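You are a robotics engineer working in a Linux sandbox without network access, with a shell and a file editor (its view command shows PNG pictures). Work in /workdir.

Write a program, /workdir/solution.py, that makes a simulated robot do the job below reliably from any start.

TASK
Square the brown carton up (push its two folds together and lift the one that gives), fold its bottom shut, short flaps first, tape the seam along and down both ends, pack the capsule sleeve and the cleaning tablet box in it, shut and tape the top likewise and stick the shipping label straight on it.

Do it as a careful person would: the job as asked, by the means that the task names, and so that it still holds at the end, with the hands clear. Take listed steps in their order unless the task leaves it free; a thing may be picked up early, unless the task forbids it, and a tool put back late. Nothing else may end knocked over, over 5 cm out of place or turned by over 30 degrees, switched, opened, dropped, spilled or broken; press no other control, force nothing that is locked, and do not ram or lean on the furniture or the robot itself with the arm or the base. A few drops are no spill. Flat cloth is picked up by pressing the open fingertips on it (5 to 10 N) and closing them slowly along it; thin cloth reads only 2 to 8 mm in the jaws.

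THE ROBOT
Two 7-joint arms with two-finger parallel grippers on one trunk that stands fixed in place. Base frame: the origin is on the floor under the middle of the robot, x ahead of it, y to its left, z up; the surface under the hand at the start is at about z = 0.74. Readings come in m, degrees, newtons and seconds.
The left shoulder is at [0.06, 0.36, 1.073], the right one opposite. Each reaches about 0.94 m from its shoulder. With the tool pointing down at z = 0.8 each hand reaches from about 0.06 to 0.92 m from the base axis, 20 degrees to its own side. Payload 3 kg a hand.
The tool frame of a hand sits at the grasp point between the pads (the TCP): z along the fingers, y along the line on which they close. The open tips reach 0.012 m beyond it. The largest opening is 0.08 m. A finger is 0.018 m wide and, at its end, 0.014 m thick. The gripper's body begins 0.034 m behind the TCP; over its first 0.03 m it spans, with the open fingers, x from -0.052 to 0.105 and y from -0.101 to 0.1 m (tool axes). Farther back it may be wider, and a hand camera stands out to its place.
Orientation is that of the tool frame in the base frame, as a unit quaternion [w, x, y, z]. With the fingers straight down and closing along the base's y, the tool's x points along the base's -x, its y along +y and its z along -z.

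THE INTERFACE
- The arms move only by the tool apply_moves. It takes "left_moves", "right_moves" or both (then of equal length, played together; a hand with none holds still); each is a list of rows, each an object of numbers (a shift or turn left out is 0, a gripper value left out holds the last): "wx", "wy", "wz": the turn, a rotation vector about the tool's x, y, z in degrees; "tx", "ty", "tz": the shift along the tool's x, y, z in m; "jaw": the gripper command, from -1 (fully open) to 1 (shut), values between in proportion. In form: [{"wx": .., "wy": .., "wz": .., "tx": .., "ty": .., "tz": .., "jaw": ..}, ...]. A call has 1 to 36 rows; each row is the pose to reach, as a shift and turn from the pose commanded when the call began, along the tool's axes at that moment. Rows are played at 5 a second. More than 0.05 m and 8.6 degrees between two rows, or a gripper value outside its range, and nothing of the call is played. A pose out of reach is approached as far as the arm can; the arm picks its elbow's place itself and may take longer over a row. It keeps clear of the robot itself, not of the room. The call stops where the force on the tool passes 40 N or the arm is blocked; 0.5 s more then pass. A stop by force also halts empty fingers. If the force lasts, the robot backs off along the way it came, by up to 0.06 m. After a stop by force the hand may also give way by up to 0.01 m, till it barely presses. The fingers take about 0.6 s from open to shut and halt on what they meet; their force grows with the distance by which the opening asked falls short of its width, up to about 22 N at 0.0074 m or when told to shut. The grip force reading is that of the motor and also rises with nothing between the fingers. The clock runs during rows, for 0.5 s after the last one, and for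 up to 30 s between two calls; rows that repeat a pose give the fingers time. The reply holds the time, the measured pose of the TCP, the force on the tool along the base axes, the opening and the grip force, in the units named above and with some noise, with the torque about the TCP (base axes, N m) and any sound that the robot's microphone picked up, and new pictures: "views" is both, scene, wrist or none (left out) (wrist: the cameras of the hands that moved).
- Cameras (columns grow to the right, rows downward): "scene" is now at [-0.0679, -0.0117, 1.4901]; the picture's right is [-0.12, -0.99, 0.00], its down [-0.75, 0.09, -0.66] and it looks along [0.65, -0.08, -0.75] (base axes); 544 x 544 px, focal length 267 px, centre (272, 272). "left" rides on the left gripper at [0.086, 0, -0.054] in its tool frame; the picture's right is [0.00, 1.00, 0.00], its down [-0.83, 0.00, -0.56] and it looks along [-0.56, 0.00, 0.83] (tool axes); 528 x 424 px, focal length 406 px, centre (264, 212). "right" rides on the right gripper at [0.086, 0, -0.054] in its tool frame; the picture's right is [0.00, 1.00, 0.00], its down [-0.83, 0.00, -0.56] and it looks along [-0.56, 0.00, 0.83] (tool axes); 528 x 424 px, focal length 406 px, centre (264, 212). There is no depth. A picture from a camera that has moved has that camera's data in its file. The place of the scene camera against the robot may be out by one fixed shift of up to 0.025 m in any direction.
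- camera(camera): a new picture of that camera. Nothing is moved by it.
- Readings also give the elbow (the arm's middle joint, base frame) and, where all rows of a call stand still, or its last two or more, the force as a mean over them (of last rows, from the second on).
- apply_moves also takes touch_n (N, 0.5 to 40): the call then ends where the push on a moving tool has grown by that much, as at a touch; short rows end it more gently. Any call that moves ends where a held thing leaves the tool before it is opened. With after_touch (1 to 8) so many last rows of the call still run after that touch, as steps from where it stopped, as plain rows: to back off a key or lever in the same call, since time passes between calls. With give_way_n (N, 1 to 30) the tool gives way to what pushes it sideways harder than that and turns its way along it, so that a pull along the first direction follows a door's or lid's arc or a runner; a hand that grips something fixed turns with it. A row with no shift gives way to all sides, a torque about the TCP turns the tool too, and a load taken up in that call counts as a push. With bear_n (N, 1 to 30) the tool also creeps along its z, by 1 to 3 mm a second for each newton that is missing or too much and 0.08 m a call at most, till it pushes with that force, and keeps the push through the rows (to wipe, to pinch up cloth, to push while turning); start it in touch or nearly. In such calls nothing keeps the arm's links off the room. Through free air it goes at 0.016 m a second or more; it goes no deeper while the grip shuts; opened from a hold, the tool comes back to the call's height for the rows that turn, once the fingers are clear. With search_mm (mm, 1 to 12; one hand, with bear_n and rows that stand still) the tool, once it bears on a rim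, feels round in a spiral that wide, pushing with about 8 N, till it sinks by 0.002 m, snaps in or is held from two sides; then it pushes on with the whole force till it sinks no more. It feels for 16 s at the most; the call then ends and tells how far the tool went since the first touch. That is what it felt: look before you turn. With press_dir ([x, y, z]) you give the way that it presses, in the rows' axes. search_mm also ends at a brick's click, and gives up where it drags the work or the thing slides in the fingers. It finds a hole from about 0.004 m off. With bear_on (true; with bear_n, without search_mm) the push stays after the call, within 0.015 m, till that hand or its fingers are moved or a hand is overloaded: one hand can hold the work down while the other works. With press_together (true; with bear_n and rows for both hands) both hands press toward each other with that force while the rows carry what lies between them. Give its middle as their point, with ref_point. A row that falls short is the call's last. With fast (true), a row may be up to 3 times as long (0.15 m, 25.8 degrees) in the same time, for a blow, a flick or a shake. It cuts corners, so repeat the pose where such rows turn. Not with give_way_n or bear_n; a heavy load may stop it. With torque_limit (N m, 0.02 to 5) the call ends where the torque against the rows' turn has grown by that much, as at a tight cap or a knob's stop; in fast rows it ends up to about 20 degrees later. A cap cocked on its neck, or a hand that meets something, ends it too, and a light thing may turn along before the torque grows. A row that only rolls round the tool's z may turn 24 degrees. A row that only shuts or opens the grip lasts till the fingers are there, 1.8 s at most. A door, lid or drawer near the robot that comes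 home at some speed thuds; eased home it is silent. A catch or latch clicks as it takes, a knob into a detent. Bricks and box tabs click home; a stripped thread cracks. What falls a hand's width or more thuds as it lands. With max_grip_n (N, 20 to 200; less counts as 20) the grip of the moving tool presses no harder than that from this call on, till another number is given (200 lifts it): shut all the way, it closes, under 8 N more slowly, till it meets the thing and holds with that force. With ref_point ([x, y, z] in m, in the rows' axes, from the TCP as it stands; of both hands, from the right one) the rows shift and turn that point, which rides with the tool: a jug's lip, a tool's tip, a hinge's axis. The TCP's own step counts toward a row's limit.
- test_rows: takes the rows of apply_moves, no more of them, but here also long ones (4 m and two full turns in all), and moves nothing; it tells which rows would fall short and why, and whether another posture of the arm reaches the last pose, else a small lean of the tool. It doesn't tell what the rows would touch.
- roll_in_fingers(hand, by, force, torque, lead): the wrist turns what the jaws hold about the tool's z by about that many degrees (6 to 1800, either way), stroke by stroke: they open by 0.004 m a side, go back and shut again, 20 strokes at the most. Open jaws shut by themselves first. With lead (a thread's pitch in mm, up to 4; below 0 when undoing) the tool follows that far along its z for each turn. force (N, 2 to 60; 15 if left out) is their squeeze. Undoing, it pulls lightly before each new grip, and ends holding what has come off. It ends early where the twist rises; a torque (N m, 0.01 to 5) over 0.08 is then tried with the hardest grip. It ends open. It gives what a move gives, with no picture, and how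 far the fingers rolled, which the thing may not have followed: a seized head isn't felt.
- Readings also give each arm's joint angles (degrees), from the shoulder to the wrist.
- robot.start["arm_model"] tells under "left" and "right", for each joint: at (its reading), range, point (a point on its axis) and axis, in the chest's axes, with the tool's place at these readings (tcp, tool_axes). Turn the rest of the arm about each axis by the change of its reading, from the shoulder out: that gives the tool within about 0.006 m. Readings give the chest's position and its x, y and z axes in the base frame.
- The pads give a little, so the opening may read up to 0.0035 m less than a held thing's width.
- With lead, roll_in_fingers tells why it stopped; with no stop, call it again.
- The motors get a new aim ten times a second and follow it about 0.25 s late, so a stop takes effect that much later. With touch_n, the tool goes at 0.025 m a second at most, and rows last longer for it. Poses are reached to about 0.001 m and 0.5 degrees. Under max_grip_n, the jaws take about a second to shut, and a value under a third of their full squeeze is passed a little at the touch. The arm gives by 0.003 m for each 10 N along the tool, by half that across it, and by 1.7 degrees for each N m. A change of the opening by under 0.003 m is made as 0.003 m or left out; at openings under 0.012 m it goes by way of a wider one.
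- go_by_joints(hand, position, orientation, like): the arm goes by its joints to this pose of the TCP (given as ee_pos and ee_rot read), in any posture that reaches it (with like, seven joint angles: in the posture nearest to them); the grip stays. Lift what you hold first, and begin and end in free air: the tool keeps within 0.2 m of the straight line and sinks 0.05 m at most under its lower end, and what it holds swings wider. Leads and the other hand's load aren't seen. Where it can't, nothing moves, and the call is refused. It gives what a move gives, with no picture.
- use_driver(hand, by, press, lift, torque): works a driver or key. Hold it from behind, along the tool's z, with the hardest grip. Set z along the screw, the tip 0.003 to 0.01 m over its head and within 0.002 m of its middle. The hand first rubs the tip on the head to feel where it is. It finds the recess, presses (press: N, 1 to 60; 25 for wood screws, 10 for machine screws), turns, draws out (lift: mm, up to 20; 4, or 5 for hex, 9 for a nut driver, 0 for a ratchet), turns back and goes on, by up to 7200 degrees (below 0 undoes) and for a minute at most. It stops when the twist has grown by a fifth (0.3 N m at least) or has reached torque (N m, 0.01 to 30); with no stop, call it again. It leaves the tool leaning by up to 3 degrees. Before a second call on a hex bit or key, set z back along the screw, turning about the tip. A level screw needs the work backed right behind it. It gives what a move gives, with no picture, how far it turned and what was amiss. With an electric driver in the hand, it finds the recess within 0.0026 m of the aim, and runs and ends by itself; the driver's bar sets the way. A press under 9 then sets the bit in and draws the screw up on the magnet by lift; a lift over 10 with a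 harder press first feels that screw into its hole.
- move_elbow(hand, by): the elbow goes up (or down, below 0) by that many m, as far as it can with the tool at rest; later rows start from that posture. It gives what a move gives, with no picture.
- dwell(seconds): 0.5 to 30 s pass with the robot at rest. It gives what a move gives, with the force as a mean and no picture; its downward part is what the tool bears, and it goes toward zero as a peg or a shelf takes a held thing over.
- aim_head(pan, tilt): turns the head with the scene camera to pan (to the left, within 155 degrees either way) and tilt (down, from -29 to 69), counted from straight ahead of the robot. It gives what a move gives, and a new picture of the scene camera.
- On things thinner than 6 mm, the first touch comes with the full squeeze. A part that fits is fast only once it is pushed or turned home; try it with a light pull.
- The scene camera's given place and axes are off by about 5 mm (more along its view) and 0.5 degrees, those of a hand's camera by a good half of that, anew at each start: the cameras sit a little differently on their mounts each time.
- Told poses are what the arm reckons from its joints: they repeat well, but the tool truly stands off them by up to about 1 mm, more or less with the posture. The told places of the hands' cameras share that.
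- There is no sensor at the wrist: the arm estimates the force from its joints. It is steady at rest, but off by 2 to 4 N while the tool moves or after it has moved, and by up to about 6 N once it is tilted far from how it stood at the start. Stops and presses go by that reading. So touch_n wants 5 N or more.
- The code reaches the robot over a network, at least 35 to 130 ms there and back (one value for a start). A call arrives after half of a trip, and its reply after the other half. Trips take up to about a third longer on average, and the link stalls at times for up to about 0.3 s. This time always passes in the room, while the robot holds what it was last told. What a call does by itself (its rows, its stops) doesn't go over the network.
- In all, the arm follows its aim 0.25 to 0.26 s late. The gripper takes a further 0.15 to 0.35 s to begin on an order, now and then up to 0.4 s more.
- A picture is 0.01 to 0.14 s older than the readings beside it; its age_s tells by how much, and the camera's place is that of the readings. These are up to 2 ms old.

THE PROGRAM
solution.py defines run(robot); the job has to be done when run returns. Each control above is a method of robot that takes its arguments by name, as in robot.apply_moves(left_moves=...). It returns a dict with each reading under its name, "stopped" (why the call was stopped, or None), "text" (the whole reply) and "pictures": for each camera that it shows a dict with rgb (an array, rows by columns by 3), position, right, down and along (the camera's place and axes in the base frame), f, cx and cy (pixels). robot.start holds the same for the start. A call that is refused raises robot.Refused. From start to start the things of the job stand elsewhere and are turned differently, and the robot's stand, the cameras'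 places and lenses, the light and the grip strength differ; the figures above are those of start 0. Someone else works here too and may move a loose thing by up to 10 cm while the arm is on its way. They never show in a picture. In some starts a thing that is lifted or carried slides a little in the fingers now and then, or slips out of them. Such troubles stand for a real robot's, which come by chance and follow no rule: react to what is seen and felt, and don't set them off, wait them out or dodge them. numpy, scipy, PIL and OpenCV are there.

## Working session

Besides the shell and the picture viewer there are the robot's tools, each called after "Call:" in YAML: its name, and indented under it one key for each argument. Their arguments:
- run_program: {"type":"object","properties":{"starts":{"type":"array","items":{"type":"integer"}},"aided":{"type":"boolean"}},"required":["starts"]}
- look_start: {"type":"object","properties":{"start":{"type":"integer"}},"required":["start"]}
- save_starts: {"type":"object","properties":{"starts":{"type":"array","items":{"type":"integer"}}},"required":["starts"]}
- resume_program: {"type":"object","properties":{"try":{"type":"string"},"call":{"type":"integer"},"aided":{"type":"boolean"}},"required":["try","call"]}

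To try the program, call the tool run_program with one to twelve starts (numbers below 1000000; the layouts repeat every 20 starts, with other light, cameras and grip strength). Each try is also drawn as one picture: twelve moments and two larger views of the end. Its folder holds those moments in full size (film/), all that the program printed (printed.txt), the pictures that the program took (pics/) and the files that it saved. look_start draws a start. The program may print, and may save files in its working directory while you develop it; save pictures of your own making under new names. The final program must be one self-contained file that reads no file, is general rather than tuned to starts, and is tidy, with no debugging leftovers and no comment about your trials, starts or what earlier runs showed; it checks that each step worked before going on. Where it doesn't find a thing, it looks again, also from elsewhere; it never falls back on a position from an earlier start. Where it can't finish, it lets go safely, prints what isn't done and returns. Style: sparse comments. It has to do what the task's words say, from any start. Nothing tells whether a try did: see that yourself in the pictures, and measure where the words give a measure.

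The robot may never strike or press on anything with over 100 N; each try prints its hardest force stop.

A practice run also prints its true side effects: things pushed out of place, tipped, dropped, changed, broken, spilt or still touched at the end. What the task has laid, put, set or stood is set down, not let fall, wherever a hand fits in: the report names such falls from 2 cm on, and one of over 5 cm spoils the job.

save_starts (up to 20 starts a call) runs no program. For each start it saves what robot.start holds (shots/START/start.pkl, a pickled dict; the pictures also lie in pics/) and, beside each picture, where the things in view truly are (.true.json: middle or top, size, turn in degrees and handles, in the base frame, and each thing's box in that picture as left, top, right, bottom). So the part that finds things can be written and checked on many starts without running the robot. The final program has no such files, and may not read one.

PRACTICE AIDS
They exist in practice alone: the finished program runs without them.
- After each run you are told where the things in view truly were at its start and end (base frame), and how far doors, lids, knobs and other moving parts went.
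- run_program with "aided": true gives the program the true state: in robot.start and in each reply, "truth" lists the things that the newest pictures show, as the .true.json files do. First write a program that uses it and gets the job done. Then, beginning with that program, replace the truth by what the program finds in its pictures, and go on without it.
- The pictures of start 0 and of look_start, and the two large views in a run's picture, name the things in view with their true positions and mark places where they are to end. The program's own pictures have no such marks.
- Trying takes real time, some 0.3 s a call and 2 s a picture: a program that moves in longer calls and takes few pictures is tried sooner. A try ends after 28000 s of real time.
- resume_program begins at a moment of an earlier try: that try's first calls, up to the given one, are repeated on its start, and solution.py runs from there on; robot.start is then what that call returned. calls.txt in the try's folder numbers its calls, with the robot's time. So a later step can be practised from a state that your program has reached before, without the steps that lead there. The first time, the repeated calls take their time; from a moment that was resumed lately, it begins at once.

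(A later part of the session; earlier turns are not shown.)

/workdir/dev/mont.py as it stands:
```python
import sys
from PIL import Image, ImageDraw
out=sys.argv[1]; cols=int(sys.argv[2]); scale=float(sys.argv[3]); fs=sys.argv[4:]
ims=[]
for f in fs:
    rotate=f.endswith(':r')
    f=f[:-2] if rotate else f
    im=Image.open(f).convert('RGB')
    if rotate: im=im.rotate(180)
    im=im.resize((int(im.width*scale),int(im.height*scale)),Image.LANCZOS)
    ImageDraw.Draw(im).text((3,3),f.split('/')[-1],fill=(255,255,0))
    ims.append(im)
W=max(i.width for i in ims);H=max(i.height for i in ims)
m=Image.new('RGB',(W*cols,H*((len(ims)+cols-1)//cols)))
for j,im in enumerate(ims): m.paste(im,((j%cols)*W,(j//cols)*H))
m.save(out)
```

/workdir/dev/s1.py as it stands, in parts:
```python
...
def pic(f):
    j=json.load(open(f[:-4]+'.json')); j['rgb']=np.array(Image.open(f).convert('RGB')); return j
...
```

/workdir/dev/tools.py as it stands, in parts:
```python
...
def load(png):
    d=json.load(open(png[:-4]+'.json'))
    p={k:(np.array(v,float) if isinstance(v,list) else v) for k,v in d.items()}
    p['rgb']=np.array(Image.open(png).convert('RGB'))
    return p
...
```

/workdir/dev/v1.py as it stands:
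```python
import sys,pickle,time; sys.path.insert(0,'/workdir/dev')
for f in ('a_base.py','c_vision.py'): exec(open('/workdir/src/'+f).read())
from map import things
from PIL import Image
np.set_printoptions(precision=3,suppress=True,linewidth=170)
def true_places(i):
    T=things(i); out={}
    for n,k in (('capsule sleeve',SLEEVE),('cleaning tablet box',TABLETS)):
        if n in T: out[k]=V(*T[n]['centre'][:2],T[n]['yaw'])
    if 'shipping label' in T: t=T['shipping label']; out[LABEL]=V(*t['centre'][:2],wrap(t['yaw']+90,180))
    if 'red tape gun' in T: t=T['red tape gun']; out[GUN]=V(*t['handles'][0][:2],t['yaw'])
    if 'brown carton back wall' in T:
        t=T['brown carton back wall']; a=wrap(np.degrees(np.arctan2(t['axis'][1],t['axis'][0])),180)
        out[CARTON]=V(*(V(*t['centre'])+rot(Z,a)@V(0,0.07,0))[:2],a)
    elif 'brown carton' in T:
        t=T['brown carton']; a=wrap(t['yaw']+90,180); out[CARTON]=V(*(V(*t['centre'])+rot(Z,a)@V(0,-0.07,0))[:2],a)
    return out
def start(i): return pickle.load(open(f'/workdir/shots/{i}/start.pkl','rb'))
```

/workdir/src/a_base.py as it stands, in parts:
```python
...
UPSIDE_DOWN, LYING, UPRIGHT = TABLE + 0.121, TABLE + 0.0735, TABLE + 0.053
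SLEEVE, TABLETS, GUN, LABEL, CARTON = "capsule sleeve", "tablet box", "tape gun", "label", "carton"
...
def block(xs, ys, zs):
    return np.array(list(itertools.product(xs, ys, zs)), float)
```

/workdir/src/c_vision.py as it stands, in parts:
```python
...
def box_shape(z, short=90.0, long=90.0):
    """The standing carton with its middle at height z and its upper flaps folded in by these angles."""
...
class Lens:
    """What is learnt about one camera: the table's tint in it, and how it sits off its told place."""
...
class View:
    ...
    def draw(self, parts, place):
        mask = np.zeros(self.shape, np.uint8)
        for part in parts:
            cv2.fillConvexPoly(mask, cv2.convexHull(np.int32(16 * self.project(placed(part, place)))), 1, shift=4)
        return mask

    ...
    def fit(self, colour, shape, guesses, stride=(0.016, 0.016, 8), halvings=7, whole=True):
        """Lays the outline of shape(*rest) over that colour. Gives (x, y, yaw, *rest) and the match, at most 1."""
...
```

```bash
cd /workdir && python dev/mont.py /tmp/g.png 3 0.8 runs/095_start112/pics/147_right.png runs/095_start112/pics/152_right.png runs/095_start112/pics/164_right.png runs/096_start112/pics/*_left.png runs/095_start112/pics/155_right.png $(ls runs/099_start106/pics/*_left.png | head -1); grep -h -E "bent|squeeze" runs/09[3-4]*/log.txt | tr '\n' ';' | cut -c1-1800
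```

```text
  squeeze [-2 3 0] [ 0 -3 -1];  bent [ 1 -5 0] [-2 3 4];  bent [-2 -3 7] [ 4 -1 7];  squeeze [-1 5 -4] [-2 -4 0];  squeeze [ 0 4 -2] [ 2 -4 -3];  bent [3 2 6] [-3 1 5];  bent [ 0 -3 4] [0 5 2];  bent [-2 0 5] [2 0 6];  squeeze [ 1 4 -1] [ 0 -3 0];  bent [ 0 -6 2] [0 4 3];  bent [-3 1 6] [ 5 -1 5];  squeeze [1 4 2] [ 0 -4 -1];  squeeze [-2 3 0] [ 2 -4 0];  bent [ 3 -2 4] [-2 0 5];  bent [0 2 3] [2 5 5];  bent [-1 0 6] [0 0 6];  squeeze [1 4 1] [ 3 -5 -1];  bent [ 2 -3 6] [1 4 1];  bent [-7 -1 6] [5 0 6];  squeeze [-2 3 0] [-1 -4 1];  squeeze [1 4 0] [ 1 -1 -3];  bent [ 0 -1 7] [-2 -1 6];  bent [ 2 -5 7] [1 4 6];  bent [-3 0 6] [-1 2 4];  squeeze [-1 3 -1] [ 1 -3 -1];  bent [ 0 -4 4] [1 2 4];  bent [-4 1 5] [ 4 -2 6];  squeeze [-1 4 1] [ 2 -4 -1];  bent [ 0 -4 0] [-1 4 3];  bent [-4 -1 6] [4 0 5];  squeeze [-1 6 -1] [ 0 -5 -2];  squeeze [2 4 0] [-1 -4 -2];  bent [2 0 5] [-2 1 7];  bent [ 0 -4 2] [3 1 4];  bent [-1 2 7] [0 0 6];
```

View /tmp/g.png

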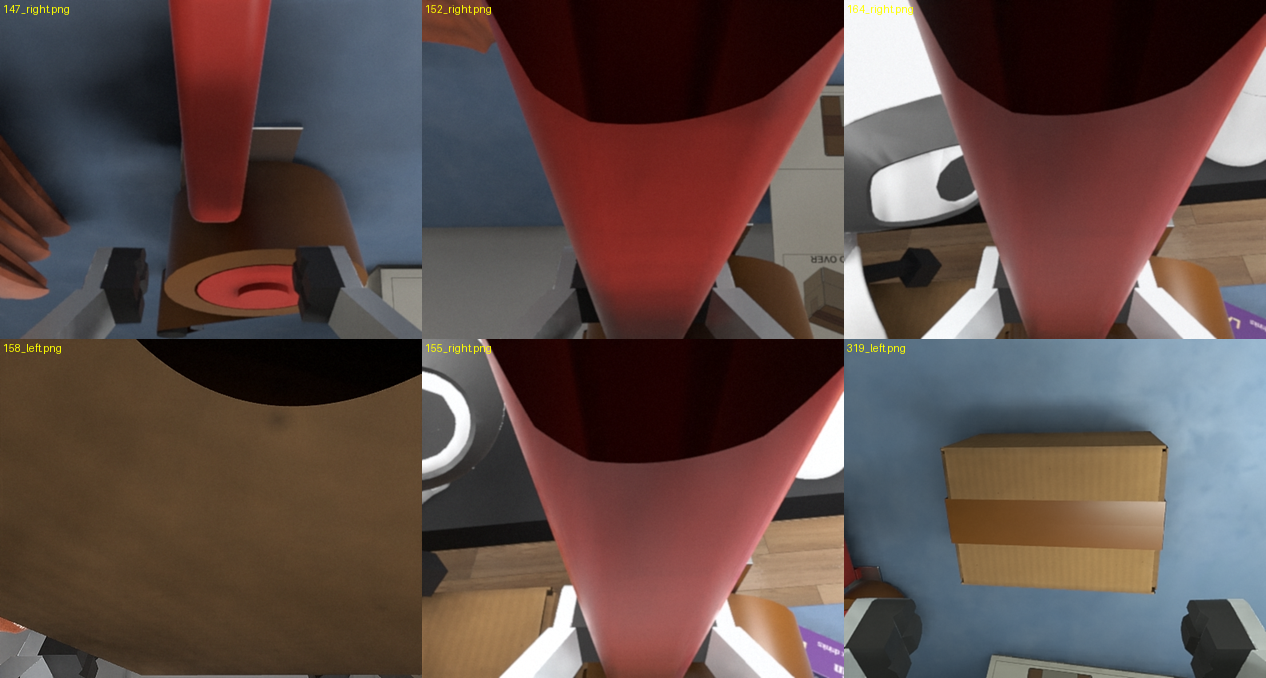

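```bash
cd /workdir/dev && cat > c1.py <<'EOF'
from s1 import *
import re
def after(run,k):
    """last left/right picture before state k"""
    d=glob.glob(f'/workdir/runs/{run}*')[0]; st=pickle.load(open(f'{d}/state{k}.pkl','rb'))
    return d,st
def pics(run):
    d=glob.glob(f'/workdir/runs/{run}*')[0]
    calls=[l.split() for l in open(d+'/calls.txt') if l.split()[0].isdigit()]
    cams=[int(c[0]) for c in calls if c[3].startswith('camera')]
    fs=[f for f in sorted(glob.glob(d+'/pics/*.png')) if '/000_' not in f]
    return d,dict(zip(cams,fs))
def view_at(d,P,k):
    st=pickle.load(open(f'{d}/state{k}.pkl','rb')); f=P[max(c for c in P if c<=st['call'])]; h=f.split('_')[-1][:-4]
    lens=Lens(); lens.__dict__.update(st['lenses'][h]); return View(pic(f),lens,st['job']['edge']),st['job']['places'][CARTON],f
if __name__=='__main__':
  fs=[]
  for run in ('094_start103','094_start106','094_start117','093_start102'):
    d,P=pics(run); s=run[-3:]
    for k,z,short,g in ((5,UPSIDE_DOWN,0,0),(6,UPSIDE_DOWN,85,0),(7,UPSIDE_DOWN,88,48),(9,UPRIGHT,0,0),(10,UPRIGHT,0,-60),(12,UPRIGHT,0,-60),(13,UPRIGHT,85,-60),(14,UPRIGHT,88,48)):
        v,p,f=view_at(d,P,k); fs.append(f)
        r,m=v.fit(CARTON,lambda a,b:box_shape(z,a,b),[(*p,short,g)],(0.016,0.016,6,24,24)); s+=f' | {k}: {r[3]:.0f} {r[4]:.0f} m{m:.2f}'
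    print(s)
  print(' '.join(fs[:8]+fs[16:24]),file=open('/tmp/fs','w'))
EOF
python c1.py; cd ..; python dev/mont.py /tmp/g.png 4 0.6 $(cat /tmp/fs)
```

```text
103 | 5: -0 2 m0.80 | 6: 85 2 m0.90 | 7: 88 56 m0.94 | 9: 0 1 m0.97 | 10: 0 -70 m0.95 | 12: -1 -72 m0.80 | 13: 85 -72 m0.88 | 14: 88 47 m0.91
106 | 5: -1 1 m0.78 | 6: 85 1 m0.89 | 7: 88 56 m0.94 | 9: -0 2 m0.95 | 10: -0 -72 m0.94 | 12: -0 -74 m0.80 | 13: 85 -74 m0.88 | 14: 88 47 m0.90
117 | 5: -0 2 m0.76 | 6: 85 1 m0.90 | 7: 88 56 m0.94 | 9: 0 1 m0.96 | 10: -0 -68 m0.95 | 12: -0 -66 m0.82 | 13: 85 -75 m0.87 | 14: 88 46 m0.90
102 | 5: -0 -1 m0.76 | 6: 85 0 m0.85 | 7: 88 55 m0.94 | 9: 0 2 m0.96 | 10: 0 -73 m0.94 | 12: -1 -69 m0.80 | 13: 85 -75 m0.87 | 14: 88 47 m0.90
```

View /tmp/g.png

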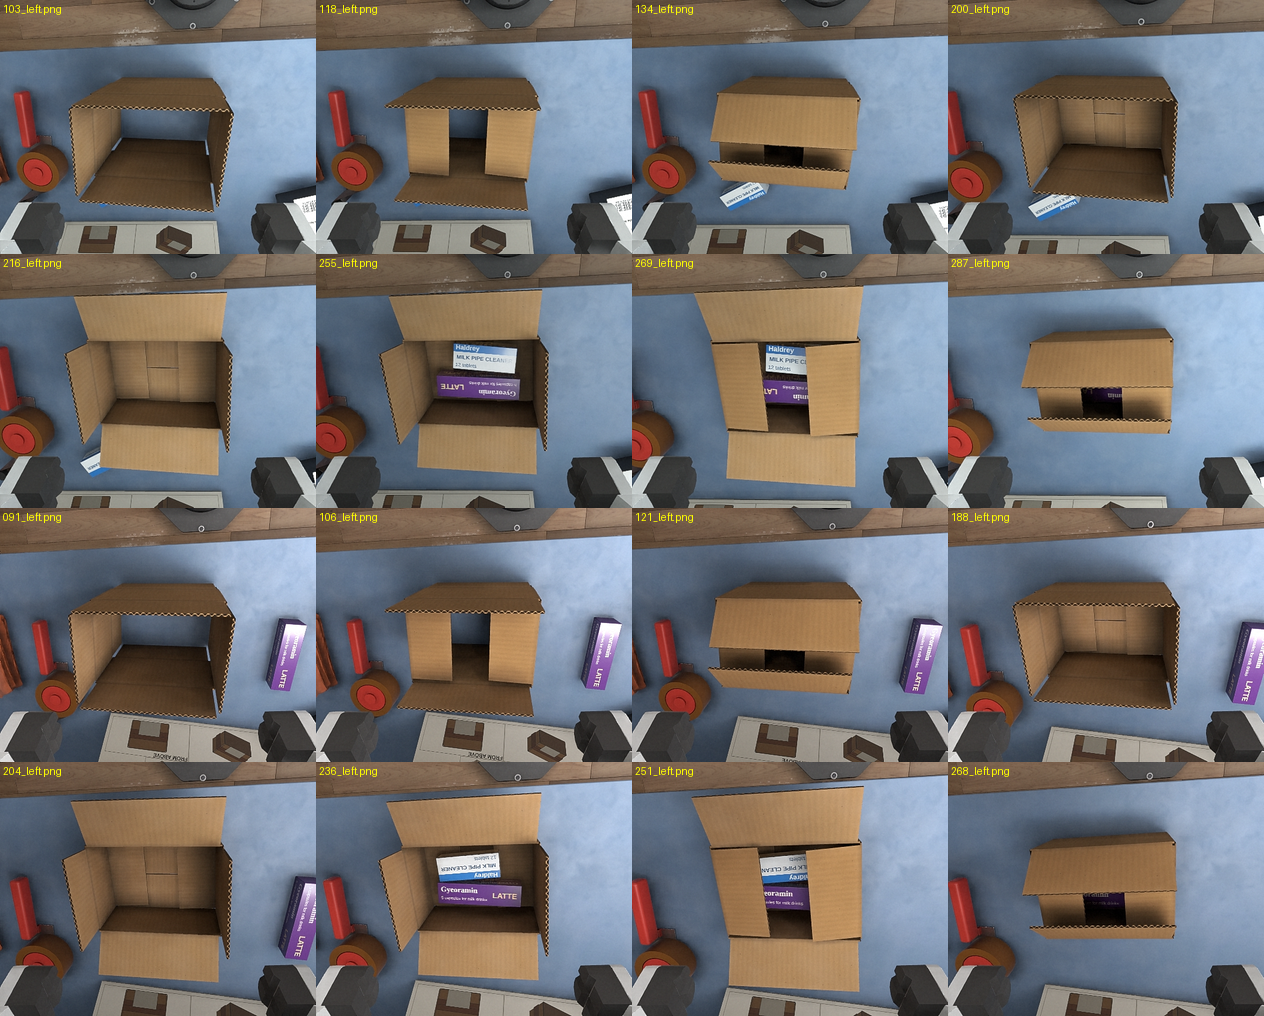

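```bash
cd /workdir/dev && cat > c2.py <<'EOF'
from c1 import *
for run in ('094_start103','094_start106','094_start117','093_start102'):
    d,P=pics(run); s=run[-3:]; t0=time.time()
    for k,z in ((5,UPSIDE_DOWN),(6,UPSIDE_DOWN),(7,UPSIDE_DOWN),(9,UPRIGHT),(10,UPRIGHT),(11,UPRIGHT),(12,UPRIGHT),(13,UPRIGHT),(14,UPRIGHT),(-15,UPRIGHT),(-8,UPSIDE_DOWN)):
        if k<0:
            st=pickle.load(open(f'{d}/state{-k}.pkl','rb')); f=P[min(c for c in P if c>st['call'])]; lens=Lens(); lens.__dict__.update(st['lenses'][L]); v=View(pic(f),lens,st['job']['edge']); p=st['job']['places'][CARTON]
        else: v,p,f=view_at(d,P,k)
        r,m=v.fit(CARTON,lambda a,b:box_shape(z,np.clip(a,-20,90),np.clip(b,-100,90)),[(*p,a,b) for a,b in ((0,0),(85,-60),(85,45),(85,90))],(0.016,0.016,6,24,24)); s+=f' | {k}: {r[3]:.0f} {r[4]:.0f} m{m:.2f}'
        if k in (10,11,12):
            inside=v.draw([block((-0.07,0.07),(-0.1,0.1),[UPRIGHT+0.05])],r)
            s+=' [%.3f %.3f]'%tuple(cv2.mean(np.float32(v.colours[c]),inside)[0] for c in ('purple','stripe'))
    print(s,'%.0fs'%(time.time()-t0))
EOF
python c2.py
```

```text
103 | 5: -0 2 m0.80 | 6: 22 2 m0.90 | 7: 85 56 m0.94 | 9: 0 1 m0.97 | 10: -0 -70 m0.95 [0.000 0.000] | 11: -1 -72 m0.86 [0.126 0.000] | 12: -1 -72 m0.80 [0.129 0.003] | 13: 48 -72 m0.88 | 14: 85 47 m0.91 | -15: 96 96 m0.92 | -8: 82 81 m0.94 3s
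106 | 5: -1 1 m0.78 | 6: 24 1 m0.89 | 7: 85 56 m0.94 | 9: -0 2 m0.95 | 10: -0 -68 m0.96 [0.000 0.000] | 11: -0 -69 m0.87 [0.132 0.000] | 12: -0 -68 m0.81 [0.133 0.019] | 13: 48 -70 m0.88 | 14: 85 47 m0.90 | -15: 96 96 m0.95 | -8: 85 93 m0.94 3s
117 | 5: -0 2 m0.76 | 6: 24 1 m0.90 | 7: 85 56 m0.94 | 9: 0 1 m0.96 | 10: -0 -74 m0.93 [0.000 0.000] | 11: -0 -66 m0.87 [0.131 0.000] | 12: -0 -64 m0.82 [0.133 0.022] | 13: 48 -73 m0.88 | 14: 85 46 m0.90 | -15: 96 96 m0.93 | -8: 85 93 m0.93 3s
102 | 5: -0 -1 m0.76 | 6: 22 0 m0.85 | 7: 85 55 m0.94 | 9: 0 2 m0.96 | 10: 0 -73 m0.94 [0.000 0.000] | 11: -1 -70 m0.86 [0.137 0.000] | 12: -1 -69 m0.80 [0.137 0.015] | 13: 48 -75 m0.87 | 14: 85 47 m0.90 | -15: 82 90 m0.95 | -8: 85 81 m0.95 3s
```

```bash
cd /workdir/dev && cat > c2.py <<'EOF'
from c1 import *
for run in ('094_start103','094_start106','094_start117','093_start102','085_start9','085_start11'):
    d,P=pics(run); s=run[-3:]; t0=time.time()
    for k in (10,11,12):
        try: v,p,f=view_at(d,P,k)
        except Exception as e: continue
        inside=v.draw([block((-0.07,0.07),(-0.1,0.1),[UPRIGHT+0.05])],p)
        purple=cv2.morphologyEx(np.float32(v.colours['purple']),cv2.MORPH_CLOSE,np.ones((25,25)))
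        other=np.float32(1-v.colours[CARTON])*(v.light>0.4)*(1-purple)
        s+=' | %.3f %.3f %.3f %.3f'%tuple(cv2.mean(np.float32(c),inside)[0] for c in (v.colours['purple'],v.colours['grey']*(v.light>0.4),other,1-v.colours[CARTON]))
    print(s)
EOF
python c2.py
```

```text
103 | 0.000 0.000 0.001 0.001 | 0.125 0.007 0.035 0.217 | 0.129 0.119 0.165 0.374
106 | 0.000 0.000 0.000 0.001 | 0.132 0.009 0.034 0.213 | 0.133 0.123 0.168 0.360
117 | 0.000 0.000 0.001 0.001 | 0.131 0.008 0.023 0.213 | 0.134 0.110 0.149 0.345
102 | 0.000 0.000 0.001 0.001 | 0.136 0.007 0.010 0.217 | 0.137 0.121 0.159 0.366
rt9
t11
```

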